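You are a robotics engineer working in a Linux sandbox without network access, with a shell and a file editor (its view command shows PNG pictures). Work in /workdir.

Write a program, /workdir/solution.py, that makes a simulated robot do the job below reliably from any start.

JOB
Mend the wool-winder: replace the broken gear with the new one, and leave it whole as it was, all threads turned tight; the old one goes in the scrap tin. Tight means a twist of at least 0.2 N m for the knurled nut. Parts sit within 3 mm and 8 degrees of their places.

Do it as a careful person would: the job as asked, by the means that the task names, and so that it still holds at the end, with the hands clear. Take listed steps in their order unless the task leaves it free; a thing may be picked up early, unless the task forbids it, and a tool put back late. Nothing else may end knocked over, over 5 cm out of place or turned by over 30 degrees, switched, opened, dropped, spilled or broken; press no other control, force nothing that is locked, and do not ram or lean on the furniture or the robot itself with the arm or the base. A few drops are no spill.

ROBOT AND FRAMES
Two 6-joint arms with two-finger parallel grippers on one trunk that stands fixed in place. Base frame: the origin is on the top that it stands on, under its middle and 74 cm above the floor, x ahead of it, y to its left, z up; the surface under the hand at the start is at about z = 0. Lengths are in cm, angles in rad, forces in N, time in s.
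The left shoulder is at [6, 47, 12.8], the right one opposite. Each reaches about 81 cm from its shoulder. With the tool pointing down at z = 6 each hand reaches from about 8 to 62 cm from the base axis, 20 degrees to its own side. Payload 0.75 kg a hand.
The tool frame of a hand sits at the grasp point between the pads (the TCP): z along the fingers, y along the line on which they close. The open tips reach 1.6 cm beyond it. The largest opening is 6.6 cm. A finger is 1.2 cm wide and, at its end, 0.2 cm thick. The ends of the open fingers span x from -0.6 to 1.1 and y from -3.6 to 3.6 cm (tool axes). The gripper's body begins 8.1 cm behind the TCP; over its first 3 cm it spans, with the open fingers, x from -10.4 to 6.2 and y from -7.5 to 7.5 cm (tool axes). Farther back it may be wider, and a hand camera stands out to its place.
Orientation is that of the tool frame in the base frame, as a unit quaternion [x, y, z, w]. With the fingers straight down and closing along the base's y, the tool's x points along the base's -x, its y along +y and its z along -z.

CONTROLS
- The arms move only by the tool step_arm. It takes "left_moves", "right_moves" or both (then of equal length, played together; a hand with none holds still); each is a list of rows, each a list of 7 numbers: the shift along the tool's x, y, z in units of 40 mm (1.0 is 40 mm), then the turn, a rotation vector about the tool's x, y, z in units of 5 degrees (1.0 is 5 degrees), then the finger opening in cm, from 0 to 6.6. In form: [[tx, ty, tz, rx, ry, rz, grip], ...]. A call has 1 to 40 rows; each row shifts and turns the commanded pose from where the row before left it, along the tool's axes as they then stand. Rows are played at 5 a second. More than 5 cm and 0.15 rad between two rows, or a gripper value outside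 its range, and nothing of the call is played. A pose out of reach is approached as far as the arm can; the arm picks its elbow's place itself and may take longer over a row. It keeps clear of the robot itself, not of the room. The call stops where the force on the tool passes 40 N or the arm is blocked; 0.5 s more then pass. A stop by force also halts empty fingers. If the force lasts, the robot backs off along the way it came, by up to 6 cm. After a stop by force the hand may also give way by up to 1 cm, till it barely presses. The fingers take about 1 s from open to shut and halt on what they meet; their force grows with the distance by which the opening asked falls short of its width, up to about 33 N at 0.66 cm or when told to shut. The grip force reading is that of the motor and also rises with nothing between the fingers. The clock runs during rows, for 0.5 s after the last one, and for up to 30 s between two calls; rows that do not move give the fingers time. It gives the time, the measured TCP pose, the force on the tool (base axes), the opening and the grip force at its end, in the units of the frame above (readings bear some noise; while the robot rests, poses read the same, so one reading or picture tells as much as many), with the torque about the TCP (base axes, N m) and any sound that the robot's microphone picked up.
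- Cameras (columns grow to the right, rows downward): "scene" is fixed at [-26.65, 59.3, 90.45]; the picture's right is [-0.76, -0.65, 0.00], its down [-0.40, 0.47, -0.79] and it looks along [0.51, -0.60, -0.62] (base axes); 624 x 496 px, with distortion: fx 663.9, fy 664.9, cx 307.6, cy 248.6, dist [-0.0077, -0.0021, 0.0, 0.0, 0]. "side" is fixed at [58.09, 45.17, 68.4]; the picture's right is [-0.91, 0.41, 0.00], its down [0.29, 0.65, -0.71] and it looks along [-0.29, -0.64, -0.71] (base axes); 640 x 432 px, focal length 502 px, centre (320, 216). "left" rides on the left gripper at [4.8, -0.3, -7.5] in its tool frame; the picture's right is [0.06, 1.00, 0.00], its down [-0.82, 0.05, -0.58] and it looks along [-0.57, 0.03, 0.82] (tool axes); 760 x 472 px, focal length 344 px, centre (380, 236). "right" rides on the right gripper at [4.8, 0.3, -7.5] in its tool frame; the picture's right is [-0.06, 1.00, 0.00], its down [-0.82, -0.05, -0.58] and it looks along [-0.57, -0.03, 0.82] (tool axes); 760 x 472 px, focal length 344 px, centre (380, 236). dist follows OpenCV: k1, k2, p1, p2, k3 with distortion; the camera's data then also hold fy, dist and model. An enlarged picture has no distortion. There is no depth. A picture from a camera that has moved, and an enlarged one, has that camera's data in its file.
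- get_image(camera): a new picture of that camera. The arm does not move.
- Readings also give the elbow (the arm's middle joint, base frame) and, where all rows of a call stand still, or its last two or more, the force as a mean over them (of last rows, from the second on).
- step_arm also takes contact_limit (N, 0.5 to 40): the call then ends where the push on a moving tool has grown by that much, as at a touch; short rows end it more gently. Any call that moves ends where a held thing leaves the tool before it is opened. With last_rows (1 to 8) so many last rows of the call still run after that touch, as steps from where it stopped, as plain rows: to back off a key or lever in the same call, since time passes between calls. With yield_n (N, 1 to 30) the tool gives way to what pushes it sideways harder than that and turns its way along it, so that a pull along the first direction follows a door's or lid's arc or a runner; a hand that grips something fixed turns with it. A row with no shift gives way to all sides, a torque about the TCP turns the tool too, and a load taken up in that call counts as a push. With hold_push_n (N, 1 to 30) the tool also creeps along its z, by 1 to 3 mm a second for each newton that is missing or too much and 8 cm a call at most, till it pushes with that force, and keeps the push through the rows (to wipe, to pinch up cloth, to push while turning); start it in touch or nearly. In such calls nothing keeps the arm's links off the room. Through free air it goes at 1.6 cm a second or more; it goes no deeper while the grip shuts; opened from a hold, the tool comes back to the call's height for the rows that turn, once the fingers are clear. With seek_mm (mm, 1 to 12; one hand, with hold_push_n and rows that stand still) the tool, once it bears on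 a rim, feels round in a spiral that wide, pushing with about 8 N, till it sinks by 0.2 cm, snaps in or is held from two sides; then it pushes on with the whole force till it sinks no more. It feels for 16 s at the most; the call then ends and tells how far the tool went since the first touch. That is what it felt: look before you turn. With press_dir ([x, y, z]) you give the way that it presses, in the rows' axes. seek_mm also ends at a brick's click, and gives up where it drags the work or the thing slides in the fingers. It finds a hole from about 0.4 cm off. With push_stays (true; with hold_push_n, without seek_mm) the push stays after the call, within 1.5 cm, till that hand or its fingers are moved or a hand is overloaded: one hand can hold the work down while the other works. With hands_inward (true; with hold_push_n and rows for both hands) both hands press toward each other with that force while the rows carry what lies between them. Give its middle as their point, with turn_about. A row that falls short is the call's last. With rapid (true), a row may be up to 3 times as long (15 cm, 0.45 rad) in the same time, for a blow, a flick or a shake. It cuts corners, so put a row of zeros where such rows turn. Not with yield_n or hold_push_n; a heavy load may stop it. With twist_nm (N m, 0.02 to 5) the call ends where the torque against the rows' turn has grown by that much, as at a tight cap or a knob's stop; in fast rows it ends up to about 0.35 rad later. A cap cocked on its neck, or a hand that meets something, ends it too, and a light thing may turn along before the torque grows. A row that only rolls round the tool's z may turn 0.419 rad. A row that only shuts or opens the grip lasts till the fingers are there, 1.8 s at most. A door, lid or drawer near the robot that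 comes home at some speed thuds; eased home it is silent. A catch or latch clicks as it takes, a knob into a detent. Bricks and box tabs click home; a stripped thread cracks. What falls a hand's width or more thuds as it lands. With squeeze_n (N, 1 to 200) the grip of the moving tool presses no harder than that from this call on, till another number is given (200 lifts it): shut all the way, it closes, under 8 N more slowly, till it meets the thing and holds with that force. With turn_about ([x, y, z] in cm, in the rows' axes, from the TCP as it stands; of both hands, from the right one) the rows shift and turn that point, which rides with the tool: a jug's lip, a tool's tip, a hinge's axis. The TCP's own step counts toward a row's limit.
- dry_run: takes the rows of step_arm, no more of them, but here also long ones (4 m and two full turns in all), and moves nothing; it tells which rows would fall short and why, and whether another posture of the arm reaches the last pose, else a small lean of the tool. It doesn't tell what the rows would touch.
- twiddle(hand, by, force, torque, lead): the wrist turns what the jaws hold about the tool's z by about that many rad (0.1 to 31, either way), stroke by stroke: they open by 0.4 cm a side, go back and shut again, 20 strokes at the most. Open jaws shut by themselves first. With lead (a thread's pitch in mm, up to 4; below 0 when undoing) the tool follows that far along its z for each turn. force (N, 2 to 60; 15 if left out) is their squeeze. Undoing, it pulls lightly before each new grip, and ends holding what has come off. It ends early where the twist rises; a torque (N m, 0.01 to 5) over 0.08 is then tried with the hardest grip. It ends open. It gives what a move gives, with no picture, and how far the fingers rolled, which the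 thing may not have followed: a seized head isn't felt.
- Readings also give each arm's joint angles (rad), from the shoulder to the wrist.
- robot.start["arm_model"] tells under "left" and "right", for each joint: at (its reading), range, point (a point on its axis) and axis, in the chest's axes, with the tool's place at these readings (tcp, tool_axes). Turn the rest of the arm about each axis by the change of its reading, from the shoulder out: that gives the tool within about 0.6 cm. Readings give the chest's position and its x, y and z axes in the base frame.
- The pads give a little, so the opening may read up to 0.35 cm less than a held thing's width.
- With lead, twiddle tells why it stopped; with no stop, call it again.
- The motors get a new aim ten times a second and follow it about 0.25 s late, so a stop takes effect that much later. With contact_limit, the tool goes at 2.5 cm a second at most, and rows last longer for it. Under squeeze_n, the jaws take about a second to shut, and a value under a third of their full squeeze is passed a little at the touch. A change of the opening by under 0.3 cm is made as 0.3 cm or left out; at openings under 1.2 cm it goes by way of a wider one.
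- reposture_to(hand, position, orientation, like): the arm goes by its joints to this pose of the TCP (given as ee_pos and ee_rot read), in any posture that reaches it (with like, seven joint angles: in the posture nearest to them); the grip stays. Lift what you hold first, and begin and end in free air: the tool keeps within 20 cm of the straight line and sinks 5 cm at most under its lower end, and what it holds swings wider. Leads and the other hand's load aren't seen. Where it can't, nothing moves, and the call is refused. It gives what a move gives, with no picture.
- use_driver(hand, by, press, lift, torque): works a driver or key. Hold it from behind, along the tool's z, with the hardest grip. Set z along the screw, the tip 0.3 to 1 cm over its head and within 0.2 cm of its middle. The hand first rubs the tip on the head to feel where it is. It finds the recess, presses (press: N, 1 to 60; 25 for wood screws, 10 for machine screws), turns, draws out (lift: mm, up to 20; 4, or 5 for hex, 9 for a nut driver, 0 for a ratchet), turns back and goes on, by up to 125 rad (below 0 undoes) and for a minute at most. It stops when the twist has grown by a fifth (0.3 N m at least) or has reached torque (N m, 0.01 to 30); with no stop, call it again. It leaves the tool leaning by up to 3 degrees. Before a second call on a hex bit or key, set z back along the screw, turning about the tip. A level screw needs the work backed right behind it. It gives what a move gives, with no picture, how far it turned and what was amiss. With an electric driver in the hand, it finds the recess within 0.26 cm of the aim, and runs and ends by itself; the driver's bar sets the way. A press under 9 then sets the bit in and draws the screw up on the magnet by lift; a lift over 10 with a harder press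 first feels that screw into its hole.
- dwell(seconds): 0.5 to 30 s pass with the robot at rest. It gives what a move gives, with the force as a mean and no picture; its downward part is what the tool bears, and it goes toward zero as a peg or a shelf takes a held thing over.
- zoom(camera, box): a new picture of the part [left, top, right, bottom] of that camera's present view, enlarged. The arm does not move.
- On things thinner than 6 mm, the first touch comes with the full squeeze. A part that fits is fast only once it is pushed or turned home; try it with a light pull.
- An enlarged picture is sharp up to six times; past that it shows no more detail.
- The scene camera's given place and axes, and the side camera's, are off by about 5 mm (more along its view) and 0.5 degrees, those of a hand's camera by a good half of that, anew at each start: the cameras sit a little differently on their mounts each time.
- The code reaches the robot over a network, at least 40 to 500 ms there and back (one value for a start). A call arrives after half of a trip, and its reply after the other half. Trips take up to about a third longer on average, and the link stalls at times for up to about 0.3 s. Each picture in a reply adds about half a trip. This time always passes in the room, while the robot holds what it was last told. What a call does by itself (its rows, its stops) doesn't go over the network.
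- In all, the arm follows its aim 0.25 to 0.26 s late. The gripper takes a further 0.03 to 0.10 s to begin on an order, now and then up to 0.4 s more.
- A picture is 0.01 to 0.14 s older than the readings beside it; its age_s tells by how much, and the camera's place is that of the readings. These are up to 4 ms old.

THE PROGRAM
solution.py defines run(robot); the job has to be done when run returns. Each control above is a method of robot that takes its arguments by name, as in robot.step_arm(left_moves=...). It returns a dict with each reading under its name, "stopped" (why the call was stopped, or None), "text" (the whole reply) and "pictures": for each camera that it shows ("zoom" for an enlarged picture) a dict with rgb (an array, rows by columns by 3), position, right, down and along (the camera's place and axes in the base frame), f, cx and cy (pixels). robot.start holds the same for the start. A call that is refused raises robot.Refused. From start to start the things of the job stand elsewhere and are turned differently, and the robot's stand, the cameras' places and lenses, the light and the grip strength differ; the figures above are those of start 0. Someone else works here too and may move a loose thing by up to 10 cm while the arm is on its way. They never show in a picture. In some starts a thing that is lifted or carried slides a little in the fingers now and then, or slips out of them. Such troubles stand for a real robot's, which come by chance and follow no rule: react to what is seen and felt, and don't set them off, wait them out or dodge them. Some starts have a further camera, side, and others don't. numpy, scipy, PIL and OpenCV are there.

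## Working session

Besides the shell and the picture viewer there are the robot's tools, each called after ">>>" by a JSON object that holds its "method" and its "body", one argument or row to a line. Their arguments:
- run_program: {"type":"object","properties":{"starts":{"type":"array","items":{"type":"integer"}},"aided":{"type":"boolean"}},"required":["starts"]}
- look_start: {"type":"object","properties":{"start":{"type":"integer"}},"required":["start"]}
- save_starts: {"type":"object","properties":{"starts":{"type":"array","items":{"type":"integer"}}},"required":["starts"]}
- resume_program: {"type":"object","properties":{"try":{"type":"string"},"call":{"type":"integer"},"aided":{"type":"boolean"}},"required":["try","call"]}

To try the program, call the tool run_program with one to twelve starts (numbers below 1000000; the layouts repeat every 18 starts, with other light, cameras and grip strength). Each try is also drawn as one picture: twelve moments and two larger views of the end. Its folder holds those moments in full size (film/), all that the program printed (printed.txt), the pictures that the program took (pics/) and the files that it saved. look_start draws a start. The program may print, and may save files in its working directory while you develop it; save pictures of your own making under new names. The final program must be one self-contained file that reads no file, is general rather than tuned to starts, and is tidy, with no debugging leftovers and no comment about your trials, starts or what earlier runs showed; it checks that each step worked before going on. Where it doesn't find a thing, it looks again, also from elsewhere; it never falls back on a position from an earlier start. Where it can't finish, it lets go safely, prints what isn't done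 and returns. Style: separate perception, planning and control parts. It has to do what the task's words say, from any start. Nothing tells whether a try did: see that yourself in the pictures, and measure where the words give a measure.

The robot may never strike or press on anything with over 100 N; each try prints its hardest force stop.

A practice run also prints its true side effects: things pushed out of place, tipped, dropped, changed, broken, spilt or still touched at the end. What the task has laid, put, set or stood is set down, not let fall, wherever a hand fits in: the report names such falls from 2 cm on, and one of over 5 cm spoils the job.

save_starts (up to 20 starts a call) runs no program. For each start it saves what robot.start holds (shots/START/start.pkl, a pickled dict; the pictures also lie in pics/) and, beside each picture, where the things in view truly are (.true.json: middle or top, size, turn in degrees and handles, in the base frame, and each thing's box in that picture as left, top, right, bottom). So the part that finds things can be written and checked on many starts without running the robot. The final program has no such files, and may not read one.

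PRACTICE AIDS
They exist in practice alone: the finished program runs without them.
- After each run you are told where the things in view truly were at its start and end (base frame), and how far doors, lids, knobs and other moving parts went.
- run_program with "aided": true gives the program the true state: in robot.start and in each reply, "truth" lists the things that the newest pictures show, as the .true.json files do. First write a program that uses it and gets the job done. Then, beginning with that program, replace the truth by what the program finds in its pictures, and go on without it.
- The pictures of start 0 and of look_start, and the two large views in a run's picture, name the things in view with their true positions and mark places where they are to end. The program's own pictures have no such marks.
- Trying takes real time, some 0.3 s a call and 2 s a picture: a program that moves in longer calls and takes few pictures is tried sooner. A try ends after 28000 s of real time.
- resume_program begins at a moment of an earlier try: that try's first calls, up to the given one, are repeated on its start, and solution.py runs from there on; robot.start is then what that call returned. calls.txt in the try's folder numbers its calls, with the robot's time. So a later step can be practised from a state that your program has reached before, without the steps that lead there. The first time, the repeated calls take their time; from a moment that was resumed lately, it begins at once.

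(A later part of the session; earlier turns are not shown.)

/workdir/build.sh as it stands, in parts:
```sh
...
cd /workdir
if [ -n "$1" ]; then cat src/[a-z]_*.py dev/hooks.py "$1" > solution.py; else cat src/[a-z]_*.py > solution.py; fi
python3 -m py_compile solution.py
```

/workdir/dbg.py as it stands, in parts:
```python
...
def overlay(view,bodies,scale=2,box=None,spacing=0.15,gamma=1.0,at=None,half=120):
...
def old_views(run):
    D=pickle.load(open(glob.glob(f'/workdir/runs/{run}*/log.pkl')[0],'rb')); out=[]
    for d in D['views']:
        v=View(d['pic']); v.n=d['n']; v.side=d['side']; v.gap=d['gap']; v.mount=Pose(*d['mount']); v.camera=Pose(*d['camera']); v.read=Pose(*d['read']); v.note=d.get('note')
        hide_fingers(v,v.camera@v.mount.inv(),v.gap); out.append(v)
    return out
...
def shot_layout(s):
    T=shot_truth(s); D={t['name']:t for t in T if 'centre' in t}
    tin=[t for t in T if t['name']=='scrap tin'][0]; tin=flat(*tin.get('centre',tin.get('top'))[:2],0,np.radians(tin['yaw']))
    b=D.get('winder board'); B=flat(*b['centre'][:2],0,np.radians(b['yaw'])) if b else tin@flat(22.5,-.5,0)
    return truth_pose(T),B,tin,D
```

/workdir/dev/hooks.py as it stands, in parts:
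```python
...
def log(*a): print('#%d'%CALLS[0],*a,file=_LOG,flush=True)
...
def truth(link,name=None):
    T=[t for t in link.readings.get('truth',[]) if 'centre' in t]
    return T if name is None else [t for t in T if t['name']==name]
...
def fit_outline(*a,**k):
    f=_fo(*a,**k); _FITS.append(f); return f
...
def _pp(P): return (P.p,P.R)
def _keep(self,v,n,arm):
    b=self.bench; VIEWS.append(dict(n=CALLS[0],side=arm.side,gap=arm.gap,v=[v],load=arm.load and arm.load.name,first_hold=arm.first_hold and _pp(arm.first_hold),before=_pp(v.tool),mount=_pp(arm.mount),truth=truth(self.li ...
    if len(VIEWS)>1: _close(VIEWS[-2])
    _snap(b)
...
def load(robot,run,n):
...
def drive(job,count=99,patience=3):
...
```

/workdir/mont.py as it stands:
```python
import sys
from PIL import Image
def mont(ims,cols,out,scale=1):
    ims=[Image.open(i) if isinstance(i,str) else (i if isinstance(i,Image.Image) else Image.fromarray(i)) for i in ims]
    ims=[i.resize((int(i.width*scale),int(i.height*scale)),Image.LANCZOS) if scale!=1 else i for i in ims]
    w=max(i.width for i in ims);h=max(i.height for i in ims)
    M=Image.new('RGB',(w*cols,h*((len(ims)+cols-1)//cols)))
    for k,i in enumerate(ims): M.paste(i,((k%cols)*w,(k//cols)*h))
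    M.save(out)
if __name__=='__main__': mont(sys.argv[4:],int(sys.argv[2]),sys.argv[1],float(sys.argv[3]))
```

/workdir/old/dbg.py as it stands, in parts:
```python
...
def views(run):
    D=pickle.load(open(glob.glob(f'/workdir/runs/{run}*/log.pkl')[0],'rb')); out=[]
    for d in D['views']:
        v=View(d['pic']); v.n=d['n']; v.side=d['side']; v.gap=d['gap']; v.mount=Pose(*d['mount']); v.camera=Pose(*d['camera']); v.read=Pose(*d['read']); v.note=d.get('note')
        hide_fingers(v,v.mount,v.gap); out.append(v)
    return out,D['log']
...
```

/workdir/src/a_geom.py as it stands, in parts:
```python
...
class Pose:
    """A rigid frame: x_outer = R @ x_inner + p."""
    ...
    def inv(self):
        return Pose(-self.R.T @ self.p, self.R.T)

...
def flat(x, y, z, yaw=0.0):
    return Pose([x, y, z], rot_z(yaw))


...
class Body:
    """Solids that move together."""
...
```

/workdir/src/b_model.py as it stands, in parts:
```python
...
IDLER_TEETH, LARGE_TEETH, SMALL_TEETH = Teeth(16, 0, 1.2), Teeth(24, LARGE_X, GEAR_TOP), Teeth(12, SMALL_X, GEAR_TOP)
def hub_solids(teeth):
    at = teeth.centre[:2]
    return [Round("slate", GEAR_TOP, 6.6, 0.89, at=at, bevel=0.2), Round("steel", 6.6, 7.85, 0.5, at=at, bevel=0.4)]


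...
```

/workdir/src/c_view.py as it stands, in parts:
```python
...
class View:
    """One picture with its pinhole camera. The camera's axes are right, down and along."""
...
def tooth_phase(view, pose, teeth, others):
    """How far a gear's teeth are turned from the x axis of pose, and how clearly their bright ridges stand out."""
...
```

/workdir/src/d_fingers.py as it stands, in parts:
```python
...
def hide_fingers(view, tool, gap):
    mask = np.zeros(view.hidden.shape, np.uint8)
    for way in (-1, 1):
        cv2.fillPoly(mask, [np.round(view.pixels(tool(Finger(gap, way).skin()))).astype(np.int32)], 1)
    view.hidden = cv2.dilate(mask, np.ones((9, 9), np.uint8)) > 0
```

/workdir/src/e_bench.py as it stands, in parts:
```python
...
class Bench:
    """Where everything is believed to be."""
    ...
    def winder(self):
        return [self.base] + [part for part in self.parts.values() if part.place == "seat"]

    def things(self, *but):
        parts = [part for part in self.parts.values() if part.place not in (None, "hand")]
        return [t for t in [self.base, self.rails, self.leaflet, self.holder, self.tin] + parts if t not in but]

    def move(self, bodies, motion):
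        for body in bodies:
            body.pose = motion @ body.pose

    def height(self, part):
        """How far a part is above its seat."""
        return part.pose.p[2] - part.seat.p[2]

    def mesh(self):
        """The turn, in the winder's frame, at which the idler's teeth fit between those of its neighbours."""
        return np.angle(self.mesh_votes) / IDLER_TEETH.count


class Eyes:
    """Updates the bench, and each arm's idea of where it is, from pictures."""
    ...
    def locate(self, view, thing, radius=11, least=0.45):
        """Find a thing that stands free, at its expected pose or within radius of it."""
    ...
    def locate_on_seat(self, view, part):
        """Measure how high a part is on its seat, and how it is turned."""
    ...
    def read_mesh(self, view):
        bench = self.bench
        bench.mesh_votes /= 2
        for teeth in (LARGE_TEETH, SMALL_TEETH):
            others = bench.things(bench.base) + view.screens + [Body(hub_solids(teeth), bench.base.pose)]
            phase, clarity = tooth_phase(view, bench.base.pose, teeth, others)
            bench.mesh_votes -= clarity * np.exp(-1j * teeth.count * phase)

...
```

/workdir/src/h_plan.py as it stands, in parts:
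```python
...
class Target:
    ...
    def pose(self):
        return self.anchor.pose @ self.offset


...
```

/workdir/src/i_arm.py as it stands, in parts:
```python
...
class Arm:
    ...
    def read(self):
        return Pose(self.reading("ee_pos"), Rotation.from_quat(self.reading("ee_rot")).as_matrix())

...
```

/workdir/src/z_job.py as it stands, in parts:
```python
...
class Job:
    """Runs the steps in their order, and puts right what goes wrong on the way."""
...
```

```bash
cd /workdir && python3 - <<'EOF'
s=open('dev/hooks.py').read()
s=s.replace("mount=_pp(arm.mount),truth=truth(self.link)))","mount=_pp(arm.mount),truth=truth(self.link),given=list(self.link.readings['pictures'][arm.side]['position'])))")
open('dev/hooks.py','w').write(s)
s=open('dbg.py').read()
s+='''
from PIL import Image
class Run:
    """views of a new-style run: R=Run('018_start12'); v,b=R.view(n)"""
    def __init__(s,run):
        s.dir=glob.glob(f'/workdir/runs/{run}*')[0]; s.D={d['n']:d for d in pickle.load(open(s.dir+'/views.pkl','rb'))}; s.pics=[]
        for f in sorted(glob.glob(s.dir+'/pics/*_left.json')+glob.glob(s.dir+'/pics/*_right.json'),key=lambda f:int(f.split('/')[-1].split('_')[0])):
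            if 'true' not in f: s.pics.append((f,json.load(open(f))))
        k=0
        for n,d in s.D.items():
            for j in range(k,len(s.pics)):
                if np.abs(np.array(s.pics[j][1]['position'])-d['given']).max()<.011: d['file']=s.pics[j]; k=j+1; break
    def view(s,n):
        n=max(k for k in s.D if k<=n); d=s.D[n]; f,j=d['file']; v=View(dict(j,rgb=np.array(Image.open(f[:-5]+'.png').convert('RGB'))))
        v.n=n; v.d=d; v.camera=Pose(*d['camera']); v.tool=Pose(*d['tool']); v.gap=d['gap']; hide_fingers(v,v.tool,v.gap); b=Bench(); v.screens=[]
        for k,p in d['fixed'].items(): getattr(b,k).pose=Pose(*p)
        for k,(p,place) in d['parts'].items(): b.parts[k].pose=Pose(*p); b.parts[k].place=place
        v.load=b.parts.get(d['load']); return v,b
    def draw(s,n,scale=1,**k):
        v,b=s.view(n); im=overlay(v,b.things()+([v.load] if v.load else []),scale,**k).copy(); cv2.putText(im,str(v.n),(5,22),0,.7,(255,255,0),2); return im
'''
open('dbg.py','w').write(s)
EOF
cat > /tmp/o1.py <<'EOF'
exec(open('dbg.py').read())
V=old_views('017_start12'); W,B,tin,D=shot_layout(12)
b=Bench(); b.move(b.winder(),W@b.base.pose.inv()); b.move([b.board,b.rails,b.leaflet,b.holder,b.tin],B@b.board.pose.inv())
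for n in ('cone','turntable','crank','guide',"crank's nut","guide's nut",'bridge'): b.parts[n].place=None
g=b.parts['new gear']; g.pose=flat(*D['new gear']['centre'][:2],.9,np.radians(D['new gear']['yaw'])); g.place='board'
E=Eyes(None,[],b); ims=[]
for v in V[-5:]:
    v.screens=[]; t0=time.time()
    f=fit_outline(v,b.winder(),b.things(*b.winder()),[.3]*3+[.01]*3,v.camera.p); v.camera=f.motion.inv()@v.camera
    b.mesh_votes=0j; E.read_mesh(v); bg=b.parts['broken gear']; bg.pose=W@bg.seat; ok=E.locate_on_seat(v,bg)
    print(v.n,'%.2f %d'%(f.share,f.count),f.motion.p,'mesh',np.degrees(b.mesh()),abs(b.mesh_votes),ok,b.height(bg),np.degrees(bg.pose.yaw-W.yaw),[ (np.degrees(p),c) for p,c in [tooth_phase(v,W,t,[Body(hub_solids(t),W)]) for t in (LARGE_TEETH,SMALL_TEETH)]],time.time()-t0)
    for t in (g,b.holder,b.tin):
        p=t.pose; ok=E.locate(v,t,radius=4); print('    ',ok,t.pose.p-p.p,np.degrees(t.pose.yaw-p.yaw)); 
    ims.append(overlay(v,b.things(),1))
print([ (t['name'],t['yaw']) for t in V[-1].note['truth']])
mont(ims[:4],2,'v/a.png')
EOF
python3 /tmp/o1.py
```

```text
397 0.92 689 [-0.04 -0.02 -0.01] mesh -9.832399762275529 0.8648171723354459 True -0.014371042392451017 -10.292125144162727 [(np.float64(-1.937455858569591), np.float32(0.4932375)), (np.float64(0.2528000995516765), np.float32(0.45904827))] 0.07727718353271484
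     False [0. 0. 0.] 0.0
     False [0. 0. 0.] 0.0
     True [-0.18 -0.09 -0.13] -0.872677563947506
399 0.90 603 [-0.05 -0.01 -0.04] mesh -9.115475343742684 0.9122297155760979 True -0.020076313253687417 -10.307571354361698 [(np.float64(-2.196232387796045), np.float32(0.6300421)), (np.float64(-0.13911318965256217), np.float32(0.3733573))] 0.0757756233215332
     True [-0.18  0.06  0.04] 1.947606852773558e-05
     False [0. 0. 0.] 0.0
     False [0. 0. 0.] 0.0
401 0.92 475 [-0.05  0.09 -0.04] mesh -8.283186917364372 1.0790835778681531 True -0.020012907100211308 -10.465352837797951 [(np.float64(-2.8715762752108285), np.float32(0.70643044)), (np.float64(-1.3309358619153553), np.float32(0.49442577))] 0.06838583946228027
     False [0. 0. 0.] 0.0
     True [-0.32 -0.53 -0.02] -5.0564430082581415e-06
     False [0. 0. 0.] 0.0
403 0.91 474 [-0.02 -0.07  0.  ] mesh -9.525883066761779 0.6590007927935505 True 0.05442680492157104 -10.437234719642662 [(np.float64(-2.461104663088916), np.float32(0.38566113)), (np.float64(0.31679864041507305), np.float32(0.3866887))] 0.0720510482788086
     True [0.01 0.13 0.06] 0.6209587014886717
     False [0. 0. 0.] 0.0
     False [0. 0. 0.] 0.0
405 0.91 478 [-0.02 -0.06  0.06] mesh -9.169509022532614 1.042500331028812 True 0.052649996385547126 -9.967528218002686 [(np.float64(-1.8484136299230158), np.float32(0.5899987)), (np.float64(-1.6290195845067532), np.float32(0.4771409))] 0.06795310974121094
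     False [0. 0. 0.] 0.0
     False [0. 0. 0.] 0.0
     True [0.11 0.17 0.02] 0.4884486521302611Traceback (most recent call last):
  File "/tmp/o1.py", line 15, in <module>
    print([ (t['name'],t['yaw']) for t in V[-1].note['truth']])
                       ~^^^^^^^
KeyError: 'yaw'
```

View /workdir/v/a.png

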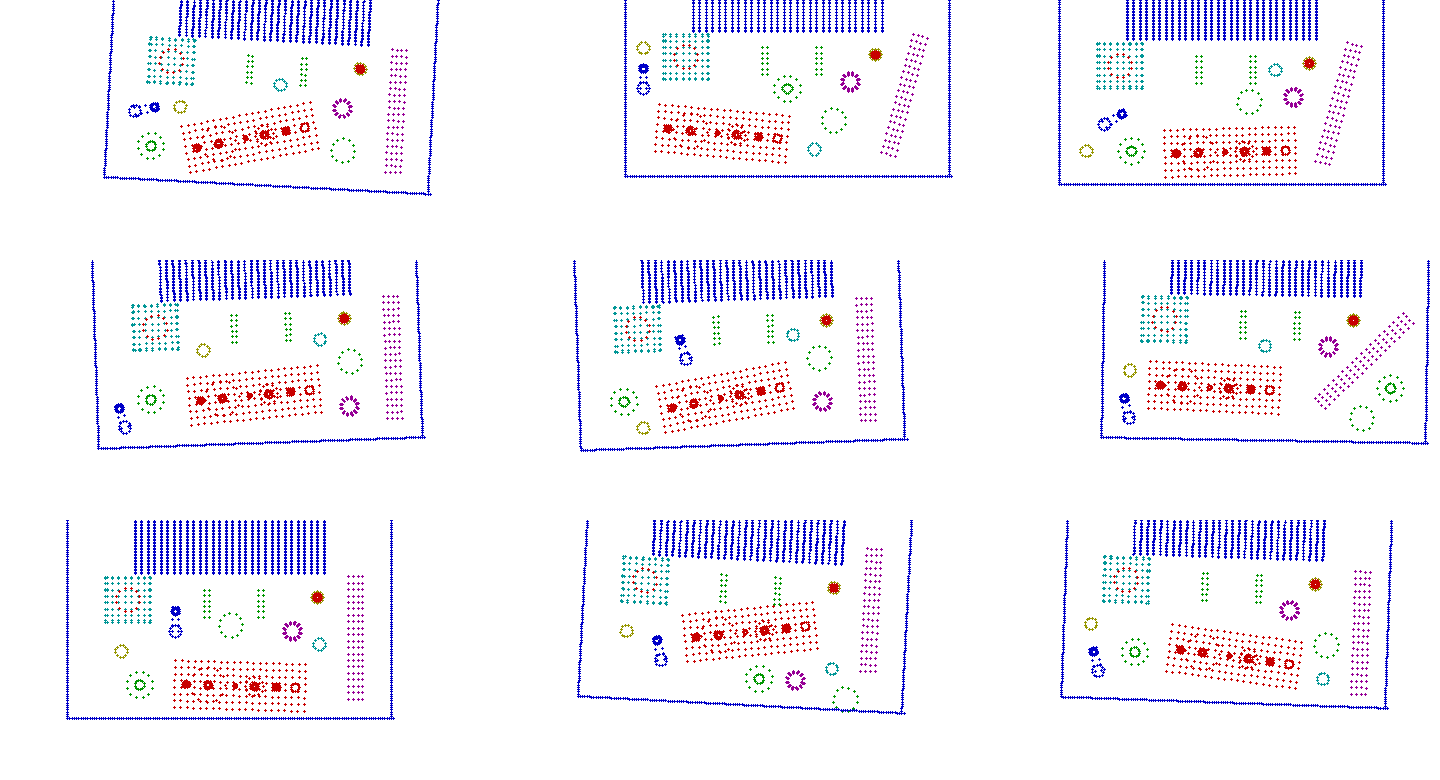

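```bash
cd /workdir && sed -i '/^print(\[ (t/d' /tmp/o1.py && python3 /tmp/o1.py > /dev/null
```

```text
(no output)
```

View /workdir/v/a.png

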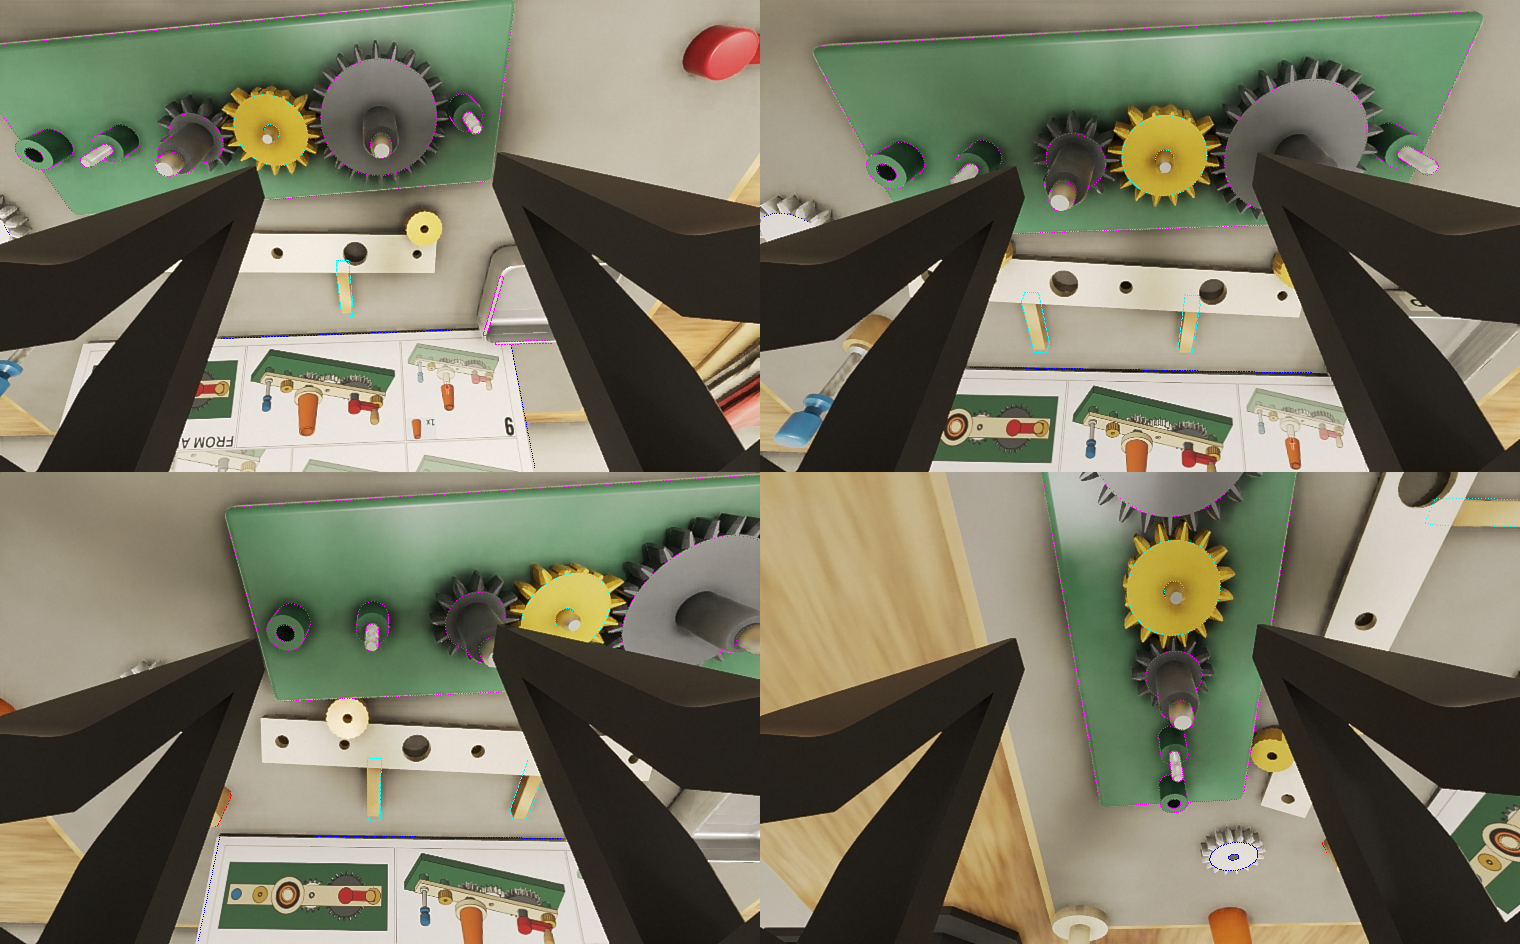

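>>> {"method": "run_program", "body": {
  "starts": [12,3,4],
  "aided": true
}}

```text
start 12: the program ran to its end; ended at 265 s after 172 calls; force stops 0; side effects: none; picture: runs/018_start12/film.png
truly, at the start (base frame, cm): winder base middle [29.9, -3.2, 3.5], turned -84.0 degrees; large gear middle [29.2, 3.9, 5.3], turned -84.0 degrees; small gear middle [30.2, -6.4, 5.3], turned -84.0 degrees; new gear middle [37.4, -24.5, 1.5], turned 130.0 degrees; bridge plate middle [29.9, -3.3, 4.6], turned -84.0 degrees; yarn guide middle [31.1, -15.4, 7.3], turned -84.0 degrees; winding cone middle [30.2, -6.4, 11.2], turned -84.0 degrees; knurled nut middle [28.8, 8.8, 5.6], turned -84.0 degrees; knurled nut middle [30.7, -11.3, 5.6], turned -84.0 degrees; push-on crank middle [29.0, 5.9, 8.5], turned -84.0 degrees; push-on turntable middle [30.2, -6.4, 8.7], turned -84.0 degrees; broken gear middle [29.9, -2.1, 3.3], turned -73.0 degrees; scrap tin top [45.1, 18.8, 1.3], turned -88.0 degrees; scrap tin middle [45.1, 18.8, 2.3], turned -88.0 degrees; winder board middle [45.3, -3.7, 1.7], turned -88.0 degrees; winder leaflet middle [61.2, -3.2, 14.2], turned -88.0 degrees
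truly, at the end (base frame, cm): winder base middle [30.0, -3.0, 3.5], turned -84.0 degrees; large gear middle [29.3, 4.1, 5.3], turned -85.0 degrees; small gear middle [30.3, -6.2, 5.3], turned -85.0 degrees; new gear middle [37.4, -24.4, 1.5], turned 130.0 degrees; bridge plate middle [30.0, -3.1, 4.6], turned -84.0 degrees; yarn guide middle [47.0, -23.6, 5.6], turned -149.0 degrees; winding cone middle [27.7, -25.9, 4.4], turned -134.0 degrees; knurled nut middle [28.8, 8.9, 5.6], turned -84.0 degrees; knurled nut middle [30.8, -11.1, 5.6], turned -84.0 degrees; push-on crank middle [40.7, 7.6, 2.0], turned -49.0 degrees; push-on turntable middle [29.0, 19.7, 2.9], turned 137.0 degrees; broken gear middle [29.9, -1.9, 3.3], turned -73.0 degrees; scrap tin top [45.1, 18.8, 1.3], turned -88.0 degrees; winder board middle [45.3, -3.7, 1.7], turned -88.0 degrees; small t-shirt middle [31.1, 48.9, 3.2], its own corners (two of the hem, then the upper outer ends) [[23.2, 48.5, 0.1], [30.4, 49.3, 0.1], [36.0, 39.1, 0.1], [25.6, 56.6, 0.1]], the middle of its top edge [39.5, 46.7, 0.5], 20% lying open; winder leaflet middle [61.2, -3.2, 14.2], turned -88.0 degrees
Trouble: stopped in row 9 (left hand): the held thing left the tool; the commanded pose is now the measured one.
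calls 172 recoveries 1

start 3: the program ran to its end; ended at 160 s after 131 calls; force stops 0; side effects: none; picture: runs/018_start3/film.png
truly, at the start (base frame, cm): winder base middle [26.2, 18.7, 3.5], turned -85.0 degrees; large gear middle [25.6, 25.7, 5.3], turned -85.0 degrees; small gear middle [26.4, 15.5, 5.3], turned -85.0 degrees; new gear middle [31.6, -12.0, 1.5], turned -142.0 degrees; bridge plate middle [26.2, 18.6, 4.6], turned -85.0 degrees; yarn guide middle [27.2, 6.4, 7.3], turned -85.0 degrees; winding cone middle [26.4, 15.5, 11.2], turned -85.0 degrees; knurled nut middle [25.2, 30.6, 5.6], turned -85.0 degrees; knurled nut middle [26.9, 10.6, 5.6], turned -85.0 degrees; push-on crank middle [25.4, 27.7, 8.5], turned -85.0 degrees; push-on turntable middle [26.4, 15.5, 8.7], turned -85.0 degrees; broken gear middle [26.2, 19.7, 3.3], turned -74.0 degrees; scrap tin top [41.3, 23.3, 1.3], turned -89.0 degrees; salon towel middle [29.1, -52.4, 3.1], its own corners [[24.0, -41.5, 0.3], [31.6, -53.4, 0.3], [25.6, -62.9, 0.3], [33.1, -44.4, 1.2]], 18% lying open; scrap tin middle [41.3, 23.3, 2.3], turned -89.0 degrees; small t-shirt middle [31.1, 53.9, 3.2], its own corners (two of the hem, then the upper outer ends) [[23.2, 53.5, 0.1], [30.4, 54.3, 0.1], [36.0, 44.1, 0.1], [25.6, 61.6, 0.1]], the middle of its top edge [39.5, 51.7, 0.5], 20% lying open
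truly, at the end (base frame, cm): winder base middle [26.2, 18.7, 3.5], turned -85.0 degrees; large gear middle [25.6, 25.7, 5.3], turned -85.0 degrees; small gear middle [26.5, 15.5, 5.3], turned -85.0 degrees; new gear middle [31.6, -12.0, 1.5], turned -142.0 degrees; bridge plate middle [26.2, 18.6, 4.6], turned -85.0 degrees; yarn guide middle [27.2, 6.4, 7.3], turned -85.0 degrees; winding cone middle [37.7, 13.0, 4.4], turned -45.0 degrees; knurled nut middle [25.2, 30.6, 5.6], turned -85.0 degrees; knurled nut middle [26.9, 10.6, 5.6], turned -85.0 degrees; push-on crank middle [25.4, 27.7, 8.5], turned -85.0 degrees; push-on turntable middle [26.5, 15.5, 8.7], turned -85.0 degrees; broken gear middle [26.2, 19.7, 3.3], turned -74.0 degrees; scrap tin top [41.3, 23.3, 1.3], turned -89.0 degrees; winder board middle [41.1, 0.8, 1.7], turned -89.0 degrees; small t-shirt middle [31.1, 53.9, 3.2], its own corners (two of the hem, then the upper outer ends) [[23.2, 53.5, 0.1], [30.4, 54.3, 0.1], [36.0, 44.1, 0.1], [25.6, 61.6, 0.1]], the middle of its top edge [39.5, 51.7, 0.5], 20% lying open; scrap tin middle [41.3, 23.3, 2.3], turned -89.0 degrees
Trouble: the hand does not come to rest where it should.
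Trouble: the hand does not come to rest where it should.
ended at [('guide', 'holder')] KeyboardInterrupt()
calls 131 recoveries 2

start 4: the program ran to its end; ended at 232 s after 172 calls; force stops 0; side effects: none; picture: runs/018_start4/film.png
truly, at the start (base frame, cm): winder base middle [29.0, -11.8, 3.5], turned -99.0 degrees; large gear middle [30.1, -4.8, 5.3], turned -99.0 degrees; small gear middle [28.5, -15.0, 5.3], turned -99.0 degrees; new gear middle [28.7, -30.8, 1.5], turned -91.0 degrees; bridge plate middle [29.0, -11.9, 4.6], turned -99.0 degrees; yarn guide middle [27.2, -24.0, 7.3], turned -99.0 degrees; winding cone middle [28.5, -15.0, 11.2], turned -99.0 degrees; knurled nut middle [30.8, 0.0, 5.6], turned -99.0 degrees; knurled nut middle [27.8, -19.8, 5.6], turned -99.0 degrees; push-on crank middle [30.4, -2.8, 8.5], turned -99.0 degrees; push-on turntable middle [28.5, -15.0, 8.7], turned -99.0 degrees; broken gear middle [29.3, -10.8, 3.3], turned -87.0 degrees; scrap tin top [47.0, 13.9, 1.3], turned -91.0 degrees; scrap tin middle [47.0, 13.9, 2.3], turned -91.0 degrees; winder board middle [46.1, -8.6, 1.7], turned -91.0 degrees; winder leaflet middle [62.0, -8.9, 14.2], turned -91.0 degrees
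truly, at the end (base frame, cm): winder base middle [29.1, -11.7, 3.5], turned -99.0 degrees; large gear middle [30.1, -4.6, 5.3], turned -100.0 degrees; small gear middle [28.6, -14.8, 5.3], turned -99.0 degrees; new gear middle [28.8, -30.8, 1.5], turned -91.0 degrees; bridge plate middle [29.1, -11.8, 4.6], turned -99.0 degrees; yarn guide middle [46.7, -28.6, 5.6], turned -151.0 degrees; winding cone middle [39.8, -22.9, 4.4], turned -136.0 degrees; knurled nut middle [30.9, 0.2, 5.6], turned -99.0 degrees; knurled nut middle [27.9, -19.7, 5.6], turned -99.0 degrees; push-on crank middle [35.8, 9.5, 2.7], turned 105.0 degrees; push-on turntable middle [40.0, -10.4, 2.9], turned 45.0 degrees; broken gear middle [29.3, -10.6, 3.3], turned -87.0 degrees; scrap tin top [47.0, 13.9, 1.3], turned -91.0 degrees; scrap tin middle [47.0, 13.9, 2.3], turned -91.0 degrees; winder board middle [46.1, -8.6, 1.7], turned -91.0 degrees; salon towel middle [29.1, -62.4, 3.1], its own corners [[23.9, -51.5, 0.3], [31.6, -63.4, 0.3], [25.6, -72.9, 0.3], [33.1, -54.4, 1.2]], 18% lying open
calls 172 recoveries 0
```

```bash
cd /workdir
cut -c1-210 runs/018_start12/log.txt
```

```text
#1 mount left True [1.00/152 0.66/100 1.00/152] [ 0.53 -0.27 -0.21]
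#2    travel l [30. 40. 23.] top 24.0 miss [ 0.11 -0.16  0.44] t 3.2
#3 mount right True [1.00/152 1.00/152 1.00/152] [-0.22  0.15  0.13]
#4    travel r [ 30. -40.  23.] top 24.1 miss [0.18 0.23 0.23] t 6.0
#5 survey [29.46 -2.06 -0.  ] -83.94709876442909 gear [ 36.97 -23.07   0.92]
#6    travel l [27.78  5.13 18.  ] top 23.4 miss [0.04 0.25 0.7 ] t 14.7
#7    fix l [0.43/410 0.96/944 0.96/944 0.61/598 0.96/943 0.56/538] [-0.04  2.02 -0.08] [2.21 2.23 1.72]  
#8    travel l [30. 40. 23.] top 23.0 miss [ 0.22 -0.12  0.28] t 19.9
#9    travel r [27.88  0.64 18.  ] top 23.2 miss [ 0.15 -0.09  0.61] t 23.8
#10    fix r [0.95/601] [-0.08  0.9  -0.05] [-1.65 -1.05  3.46]  
#10   hunt
#11    travel r [ 35.98 -23.83  13.  ] top 18.6 miss [ 0.11  0.23 -0.42] t 27.8
#12    locate new gear True [0.92/80] [ 37.17 -23.25   1.18] est-true [-0.06  0.08  0.3 ] true_in_W [21.94  5.36  1.5 ] yaw -11/-146 tilt 0/0
#12 == checkpoint ready time 27.8 cpu 9
#12 STEP ('cone', 'board')
#12  take cone from seat right pitch 0 -> board [ 27.3  -24.86   0.89]
#13    travel r [29.76 -4.95 16.9 ] top 17.5 miss [-0.02 -0.25  0.8 ] t 33.8
#14    fix r [0.95/784] [-0.03  0.87 -0.13] [-1.72 -1.04  3.95]  
#14    on_seat cone True [1.00/172] h -0.01 est-true [-0.03  0.02 -0.02] true_in_W [ 3.21 -0.02 11.2 ] yaw 0/0 tilt 0/0
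#19    settle 5 [ 0.01 -0.04 -0.07] 0.3deg
#20    fix r [0.95/771] [-0.03  0.9  -0.13] [-1.69 -1.02  3.99]  
#20    on_seat cone True [1.00/172] h -0.01 est-true [-0.03  0.02 -0.02] true_in_W [ 3.21 -0.02 11.2 ] yaw -0/0 tilt 0/0
#24    slide r -3.98 True 4 moved [-0.06 -0.19 -3.94] stuck 0.03 F [3.1 5.2 4.4] gap 5.39
#25    grip 0.0 3.57 12.4 [4.7 7.3 5.1]
#29    slide r 3.85 True 4 moved [0.26 0.39 3.79] stuck 0.00 F [-5.4 -8.5 -5.1] gap 3.57
#30    load [1.00/123] hold [ 0.24 -0.04  5.07] d [ 0.02 -0.04 -0.27] gap 3.57
#30  put cone board
#31    travel r [ 27.47 -24.73   7.96] top 18.9 miss [0.07 0.27 0.05] t 55.4
#32    load [1.00/124] hold [ 0.25 -0.01  5.35] d [ 0.04 -0.01  0.01] gap 3.53
#33    settle 1 [ 0.01  0.07 -0.18] 0.4deg
#37    slide r -2.28 False 4 moved [ 0.05  0.18 -1.43] stuck 0.56 F [-4.1 -1.4 17.7] gap 3.53
#37   release
#39    grip 4.85 4.83 0.0 [ 3.7  4.7 -1.9]
#41    slide r 4.00 True 2 moved [0.17 0.09 4.18] stuck 0.00 F [ 1.3 -0.2 -7.1] gap 4.83
#42    locate cone True [1.00/172] [ 27.35 -24.67   0.94] est-true [-0.08 -0.08  0.04] true_in_W [22.37 -4.43  4.4 ] yaw -49/-50 tilt 1/0
#42 == checkpoint ('cone', 'board') time 66.5 cpu 10
#42 STEP ('guide', 'holder')
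#42  take guide from seat right pitch 0 -> holder [ 46.7  -21.69   1.27]
#43    travel r [ 30.72 -14.02  14.19] top 14.2 miss [ 0.03 -0.29  0.68] t 69.6
#44    fix r [0.94/824] [ 0.02  0.86 -0.12] [-1.9  -0.82  4.41]  
#44    on_seat guide True [0.97/65] h -0.01 est-true [0.05 0.01 0.  ] true_in_W [12.26 -0.01  7.3 ] yaw 0/0 tilt 0/0
#48    settle 4 [-0.03 -0.01  0.08] 0.3deg
#49    fix r [0.94/805] [-0.02  0.88 -0.12] [-1.93 -0.78  4.51]  
#49    on_seat guide True [0.98/65] h -0.02 est-true [ 0.05  0.   -0.  ] true_in_W [12.26 -0.01  7.3 ] yaw 0/0 tilt 0/0
#52    slide r -2.02 True 3 moved [-0.03 -0.12 -2.36] stuck 0.00 F [-2.8 -2.2  2.2] gap 3.36
#53    grip 0.0 1.65 32.9 [-2.  -2.1  2.3]
#58    slide r 2.61 True 5 moved [0.15 0.17 2.93] stuck 0.02 F [-2.3 -1.  -6.6] gap 1.65
#59    load [1.00/45] hold [ 0.23 -0.05  8.32] d [ 0.02 -0.05 -0.05] gap 1.65
#59  put guide holder
#60    travel r [ 46.96 -21.56  13.78] top 15.5 miss [-0.3  -0.02  0.64] t 89.8
#61    load [0.98/43] hold [ 0.18 -0.06  8.33] d [-0.02 -0.06 -0.04] gap 1.65
#61    locate holder True [0.28/20 1.00/92 0.12/12 0.22/18 0.12/12] [ 46.83 -22.56   0.91] 
#63    settle 2 [-0.   -0.01  0.01] 0.8deg
#64    load [0.98/44] hold [ 0.22 -0.06  8.32] d [ 0.02 -0.06 -0.05] gap 1.65
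#64    locate holder True [0.95/62] [ 46.82 -22.58   0.93] 
#70    slide r -2.73 False 6 moved [ 0.11  0.   -2.32] stuck 0.72 F [-11.4  -5.8   7.7] gap 1.65
#71    load [0.98/44] hold [ 0.23 -0.06  8.28] d [ 0.03 -0.06 -0.09] gap 1.65
#71    locate holder True [1.00/55] [ 46.82 -22.61   0.94] 
#71   release
#73    grip 2.95 2.94 0.0 [-2.5 -0.6 -0.5]
#75    slide r 2.20 True 2 moved [-0.05  0.02  2.38] stuck 0.26 F [ 7.6  4.7 -2.5] gap 2.94
#76    locate guide True [0.98/65] [ 46.9  -22.51   1.37] est-true [0.13 0.16 0.1 ] true_in_W [22.09 15.    5.6 ] yaw -64/-65 tilt 1/0
#76 == checkpoint ('guide', 'holder') time 105.5 cpu 11
#76 STEP ('turntable', 'board')
#76  take turntable from seat left pitch 11 -> board [28.72 21.22  0.96]
#77    travel r [ 30. -40.  23.] top 23.0 miss [0.13 0.31 0.32] t 118.0
#78    travel l [29.74 -4.77 12.92] top 23.3 miss [-0.01  0.22  0.81] t 125.4
#79    fix l [0.94/692] [ 0.11  2.16 -0.32] [2.24 1.91 1.54]  
#79    on_seat turntable True [1.00/61] h 0.05 est-true [-0.02  0.02  0.05] true_in_W [ 3.21 -0.02  8.7 ] yaw 0/-1 tilt 0/0
#81    settle 2 [-0.03  0.03 -0.16] 0.4deg
#82    fix l [0.94/677] [ 0.09  2.18 -0.29] [2.25 1.85 1.5 ]  
#82    on_seat turntable True [1.00/57] h 0.06 est-true [-0.02  0.02  0.06] true_in_W [ 3.21 -0.02  8.7 ] yaw 0/-1 tilt 0/0
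#86    slide l -3.19 True 4 moved [-0.04  0.02 -3.69] stuck 0.00 F [ 5.  -8.5  3.8] gap 3.81
#87    grip 0.0 2.1 32.9 [-2.9  7.1 -0.4]
#87   pull_off
#88    travel r [ 31.51 -17.74  12.63] top 23.3 miss [ 0.1  -0.16  1.16] t 137.2
#89    fix r [0.84/353] [-0.44  1.19 -0.46] [-1.74 -1.13  4.96]  
#90    settle 1 [ 0.01 -0.05 -0.13] 0.3deg
#91    fix r [0.98/413] [-0.57  1.21 -0.36] [-1.56 -1.19  5.16]  
#92    fix r [0.99/412] [-0.57  1.2  -0.36] [-1.54 -1.23  5.16]  
#94    settle 2 [ 0.02 -0.11 -0.07] 0.6deg
#95    fix r [0.95/364] [-0.7   1.28 -0.37] [-1.2  -1.28  5.35]  
#99    slide r -2.50 False 4 moved [ 0.32  0.05 -0.62] stuck 1.38 F [ -3.1 -14.7  30.8] gap 0.0
#105    !! step_arm {} | None | heard: pop
#105    slide l 0.40 True 6 moved [-0.08  0.28  0.68] stuck 0.23 F [-4.5  8.3 -4.6] gap 2.1
#107    travel r [ 31.63 -17.04  11.62] top 11.6 miss [-0.15 -0.21 -0.53] t 158.1
#108    slide l 0.68 True 1 moved [-0.01  0.02  1.02] stuck 0.00 F [-6.1 14.2 -5.1] gap 2.1
#109    load [0.93/65] hold [ 0.03 -0.02  2.81] d [ 0.1  -0.02  0.05] gap 2.1
#110    travel r [ 30. -40.  23.] top 23.0 miss [-0.13  0.13 -0.34] t 162.5
#110  put turntable board
#111    travel l [29.15 20.82  5.71] top 15.5 miss [-0.03 -0.3   0.62] t 167.2
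#112    load [0.99/69] hold [ 0.03 -0.01  2.81] d [ 0.09 -0.01  0.05] gap 2.1
#113    settle 1 [ 0.12 -0.07  0.02] 0.4deg
#118    slide l -2.08 False 5 moved [ 0.12 -0.27 -1.71] stuck 0.46 F [ 4.6 -6.5 13.7] gap 2.1
#118   release
#120    grip 3.3499999999999996 3.39 0.1 [ 1.8 -1.2 -1.2]
#122    slide l 3.10 True 2 moved [-0.15  0.01  3.14] stuck 0.00 F [-0.4 -0.2 -6.5] gap 3.39
#123    locate turntable True [1.00/81] [28.82 21.09  0.57] est-true [-0.43  0.46 -0.35] true_in_W [-22.68   1.34   2.9 ] yaw -139/-139 tilt 1/0
#123 == checkpoint ('turntable', 'board') time 179.6 cpu 21
#123 STEP ('crank', 'board')
#123  take crank from seat left pitch 23 -> board [38.13  9.53  0.93]
#124    travel l [28.64  5.62 12.06] top 14.2 miss [ 0.19 -0.04  1.35] t 192.3
#125    fix l [0.96/510] [-0.17  1.86 -0.36] [1.92 2.39 1.25]  
#125    on_seat crank True [0.93/109] h -0.02 est-true [-0.08 -0.09 -0.03] true_in_W [-9.04  0.09  8.5 ] yaw -0/0 tilt 0/0
#126    settle 1 [ 0.11 -0.06 -0.04] 0.6deg
#127    fix l [0.94/466] [-0.19  1.87 -0.36] [1.93 2.39 1.32]  
#127    on_seat crank True [0.87/105] h -0.01 est-true [-0.08 -0.09 -0.02] true_in_W [-9.04  0.09  8.5 ] yaw 0/0 tilt 0/0
#131    settle 4 [-0.01  0.03 -0.07] 0.3deg
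#132    fix l [0.91/458] [-0.19  1.86 -0.37] [1.93 2.39 1.31]  
#132    on_seat crank True [0.79/96] h 0.00 est-true [-0.08 -0.09 -0.  ] true_in_W [-9.04  0.09  8.5 ] yaw 0/0 tilt 0/0
#135    slide l -2.39 True 3 moved [-0.02  0.02 -2.38] stuck 0.02 F [-0.7  2.5  2.8] gap 4.3
#136    grip 0.0 2.48 32.6 [ 1.1 -1.1  4. ]
#136   pull_off
#137    travel r [29.64 -3.77 12.41] top 22.8 miss [-0.08 -0.54  0.67] t 211.0
#138    fix r [0.97/356] [-0.65  1.03 -0.46] [-1.6  -2.27  4.84]  
#140    settle 2 [-0.03 -0.02 -0.02] 0.4deg
#141    fix r [0.96/262] [-0.75  1.11 -0.41] [-1.59 -2.24  5.13]  
#142    fix r [0.97/263] [-0.76  1.11 -0.41] [-1.6  -2.25  5.14]  
#143    settle 1 [-0.14  0.01  0.02] 0.4deg
#144    fix r [0.87/187] [-0.83  1.14 -0.37] [-1.72 -2.18  5.29]  
#150    slide r -2.50 False 6 moved [ 0.27  0.48 -0.24] stuck 2.76 F [ -4.7 -13.4  29.6] gap 0.0
#154    !! step_arm {} | None | heard: pop
#154    slide l 0.40 True 4 moved [-0.01  0.07  0.59] stuck 0.07 F [-1.5  1.1 -6.9] gap 2.48
#156    travel r [29.81 -2.81 11.6 ] top 11.6 miss [ 0.06  0.08 -0.65] t 232.0
#158    slide l 1.16 True 2 moved [-0.06  0.06  1.07] stuck 0.10 F [-1.   2.1 -6.3] gap 2.48
#159    load [0.81/87] hold [-0.19  0.02  1.91] d [-0.03  0.02 -0.03] gap 2.48
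#160    travel r [ 30. -40.  23.] top 23.0 miss [-0.02 -0.04 -0.27] t 241.2
#160  put crank board
#161    !! step_arm {} | stopped in row 9 (left hand): the held thing left the tool; the commanded pose is now the measured one | 
#161    TROUBLE in travel stopped in row 9 (left hand): the held thing left the tool; the commanded pose is now the measured one []
#161 RECOVER () {'set_down': False}
#163    travel l [37.47  9.8  15.22] top 15.2 miss [-0.26  0.07 -1.19] t 246.7
#163   hunt
#164    travel l [34.79  9.46 13.  ] top 14.0 miss [ 0.02 -0.01 -0.44] t 250.1
#165    locate crank False [0.12/14 0.16/15 0.24/21 0.25/25 0.10/12 0.10/13] [35.55  8.47  0.9 ] est-true [-1.38 -2.81  0.69] true_in_W [-9.49 11.69  2.  ] yaw -59/35 tilt 0/89
#166    travel l [32.75 13.35 13.  ] top 13.0 miss [-0.09 -0.27 -0.1 ] t 253.0
#167    locate crank False [0.02/2 0.02/2 0.01/1 0.01/1 0.01/1 0.01/1] [33.53 12.38  0.9 ] est-true [-5.48 -4.41  0.69] true_in_W [-9.49 11.69  2.  ] yaw -59/35 tilt 0/89
#168    travel l [42.6  13.56 13.  ] top 13.0 miss [-0.25  0.11  1.  ] t 256.3
#169    locate crank False [0.11/12 0.26/38 0.17/25 0.29/38 0.26/38 0.19/27] [43.52 12.72  0.9 ] est-true [-4.77  5.57  0.69] true_in_W [-9.49 11.69  2.  ] yaw -59/35 tilt 0/89
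#170    travel l [30. 40. 23.] top 23.0 miss [0.08 0.02 0.5 ] t 261.0
#171    travel r [33.37 -3.67 13.  ] top 22.7 miss [ 0.02 -0.3  -0.07] t 264.6
#172    locate crank True [0.00/0 0.22/17 0.30/25 0.83/25 0.87/26 0.59/22] [40.11  7.32  0.79] est-true [ 0.98 -2.09  0.59] true_in_W [-9.49 11.69  2.  ] yaw 81/35 tilt 0/89
#172 == checkpoint ('crank', 'board') time 264.6 cpu 34
```

```bash
cd /workdir && cut -c1-200 runs/018_start3/log.txt | sed -n '1,200p' | grep -v '^ ' | tail -n +1 | awk 'NR<14 || NR>28' | head -75
```

```text
#1 mount left True [1.00/152 1.00/152 1.00/152] [-0.21 -0.02  0.36]
#2    travel l [30. 40. 23.] top 33.6 miss [ 0.21 -0.15  0.3 ] t 3.2
#3 mount right True [1.00/152 1.00/152 1.00/152] [ 0.32  0.07 -0.39]
#4    travel r [ 30. -40.  23.] top 23.0 miss [ 0.43 -0.06  0.36] t 6.1
#5 survey [26.15 19.1  -0.  ] -85.24990714164854 gear [ 31.42 -11.01   0.92]
#6    travel l [24.1  25.98 18.  ] top 23.3 miss [0.13 0.11 0.97] t 12.7
#7    fix l [0.93/681] [0.17 0.9  0.01] [0.19 1.27 8.63]  
#8    travel l [30. 40. 23.] top 23.0 miss [ 0.08 -0.1  -0.2 ] t 14.8
#9    travel r [25.07 21.68 18.  ] top 23.4 miss [ 0.24 -0.16 -0.49] t 20.0
#10    fix r [0.77/140] [-0.35  0.58 -0.27] [-0.15 -1.27  0.15]  
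#10   hunt
#11    travel r [ 30.7  -12.03  13.  ] top 18.1 miss [ 0.14  0.42 -0.9 ] t 23.7
#12    locate new gear True [0.22/19 0.92/91 0.26/26 0.17/17 0.20/20] [ 31.19 -11.76   0.97] est-true [ 0.14 -0.43  0.08] true_in_W [31.04  2.89  1.5 ] yaw -12/-57 tilt 0/0
#30    travel l [37.74 13.47  8.1 ] top 18.1 miss [-0.3   0.22  0.54] t 45.7
#31    load [0.99/123] hold [ 0.19 -0.    5.18] d [ 0.  -0.  -0.1] gap 3.59
#32    settle 1 [0.07 0.   0.11] 0.9deg
#36    slide l -1.99 False 4 moved [ 0.23 -0.2  -1.21] stuck 0.54 F [ 5.  -6.4 15.2] gap 3.59
#36   release
#38    grip 4.85 4.88 0.1 [-2.   2.8 -0.5]
#41    slide l 4.00 True 3 moved [-0.08  0.07  3.92] stuck 0.39 F [-0.3  1.6 -6.7] gap 4.88
#42    locate cone True [0.95/163] [37.68 13.49  0.99] est-true [-0.08 -0.    0.08] true_in_W [ 6.61 11.    4.4 ] yaw 41/40 tilt 0/0
#42 == checkpoint ('cone', 'board') time 56.1 cpu 7
#42 STEP ('guide', 'holder')
#42  take guide from seat right pitch 11 -> holder [ 42.33 -17.84   1.29]
#43    travel l [30. 40. 23.] top 23.0 miss [ 0.36 -0.29  0.12] t 59.4
#44    travel r [27.16  6.94 13.94] top 23.0 miss [ 0.28 -0.41 -0.1 ] t 63.4
#45    fix r [0.87/692] [-0.11  0.57 -0.27] [-0.05 -1.01  0.06]  
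#45    on_seat guide True [0.93/74] h -0.00 est-true [-0.03 -0.    0.01] true_in_W [12.34 -0.    7.3 ] yaw -0/0 tilt 0/0
#51    settle 6 [-0.05  0.03  0.69] 0.9deg
#52    fix r [0.87/680] [-0.1   0.67 -0.28] [-0.03 -0.98  0.13]  
#52    on_seat guide True [0.95/73] h 0.00 est-true [-0.03 -0.    0.01] true_in_W [12.34 -0.    7.3 ] yaw 0/0 tilt 0/0
#58    settle 6 [0.01 0.19 0.93] 1.4deg
#59    fix r [0.86/667] [-0.1   0.68 -0.29] [-0.02 -0.97  0.12]  
#59    on_seat guide True [0.96/79] h -0.01 est-true [-0.03 -0.    0.  ] true_in_W [12.34 -0.    7.3 ] yaw 0/0 tilt 0/0
#65    settle 6 [-0.06 -0.12  0.83] 0.7deg
#66    fix r [0.86/672] [-0.11  0.66 -0.29] [-0.03 -0.97  0.15]  
#66    on_seat guide True [0.95/73] h -0.00 est-true [-0.03 -0.    0.  ] true_in_W [12.34 -0.    7.3 ] yaw 0/0 tilt 0/0
#72    settle 6 [-0.02  0.01  0.53] 1.0deg
#73    fix r [0.87/693] [-0.12  0.67 -0.29] [-0.   -0.98  0.3 ]  
#73    on_seat guide True [0.96/74] h -0.00 est-true [-0.03 -0.    0.  ] true_in_W [12.34 -0.    7.3 ] yaw 0/0 tilt 0/0
#79    settle 6 [0.02 0.19 0.98] 1.5deg
#80    fix r [0.86/671] [-0.12  0.65 -0.26] [-0.05 -0.98  0.16]  
#80    on_seat guide True [0.96/78] h -0.01 est-true [-0.03 -0.   -0.  ] true_in_W [12.34 -0.    7.3 ] yaw 0/0 tilt 0/0
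#86    settle 6 [-0.05  0.05  0.36] 1.1deg
#86    TROUBLE in line_up the hand does not come to rest where it should []
#86 RECOVER () {'set_down': False}
#88    travel r [27.39  5.86 20.14] top 20.1 miss [-0.01  0.31 -2.74] t 109.7
#88  take guide from seat right pitch 11 -> holder [ 42.33 -17.84   1.29]
#89    travel r [27.16  6.94 15.02] top 17.4 miss [ 0.18 -0.07  0.41] t 111.1
#90    fix r [0.90/742] [-0.09  0.64 -0.26] [-0.06 -1.05  0.07]  
#90    on_seat guide True [0.95/71] h 0.04 est-true [-0.03 -0.    0.04] true_in_W [12.34 -0.    7.3 ] yaw 0/0 tilt 0/0
#96    settle 6 [0.03 0.02 0.9 ] 1.0deg
#97    fix r [0.87/680] [-0.13  0.67 -0.31] [-0.09 -0.99  0.15]  
#97    on_seat guide True [0.94/72] h 0.02 est-true [-0.03 -0.    0.03] true_in_W [12.34 -0.    7.3 ] yaw 0/0 tilt 0/0
#103    settle 6 [-0.13 -0.1   0.67] 0.7deg
#104    fix r [0.86/677] [-0.14  0.63 -0.32] [-0.09 -0.95  0.13]  
#104    on_seat guide True [0.96/74] h 0.01 est-true [-0.03 -0.    0.02] true_in_W [12.34 -0.    7.3 ] yaw 0/0 tilt 0/0
#110    settle 6 [-0.1   0.08  0.93] 1.1deg
#111    fix r [0.86/667] [-0.1   0.65 -0.28] [-0.06 -0.98  0.15]  
#111    on_seat guide True [0.93/76] h 0.01 est-true [-0.03 -0.    0.01] true_in_W [12.34 -0.    7.3 ] yaw 0/0 tilt 0/0
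#117    settle 6 [-0.05  0.07  0.7 ] 1.0deg
#118    fix r [0.86/674] [-0.12  0.67 -0.27] [-0.03 -0.98  0.14]  
#118    on_seat guide True [0.95/73] h 0.00 est-true [-0.03 -0.    0.01] true_in_W [12.34 -0.    7.3 ] yaw 0/0 tilt 0/0
#124    settle 6 [-0.02  0.07  1.05] 1.0deg
#125    fix r [0.87/664] [-0.1   0.66 -0.29] [-0.06 -0.96  0.14]  
#125    on_seat guide True [0.96/79] h -0.00 est-true [-0.03 -0.    0.  ] true_in_W [12.34 -0.    7.3 ] yaw 0/0 tilt 0/0
#131    settle 6 [-0.    0.01  0.51] 0.5deg
#131    TROUBLE in line_up the hand does not come to rest where it should []
#131 RECOVER () {'set_down': True}
#131 Traceback (most recent call last):
KeyboardInterrupt
```

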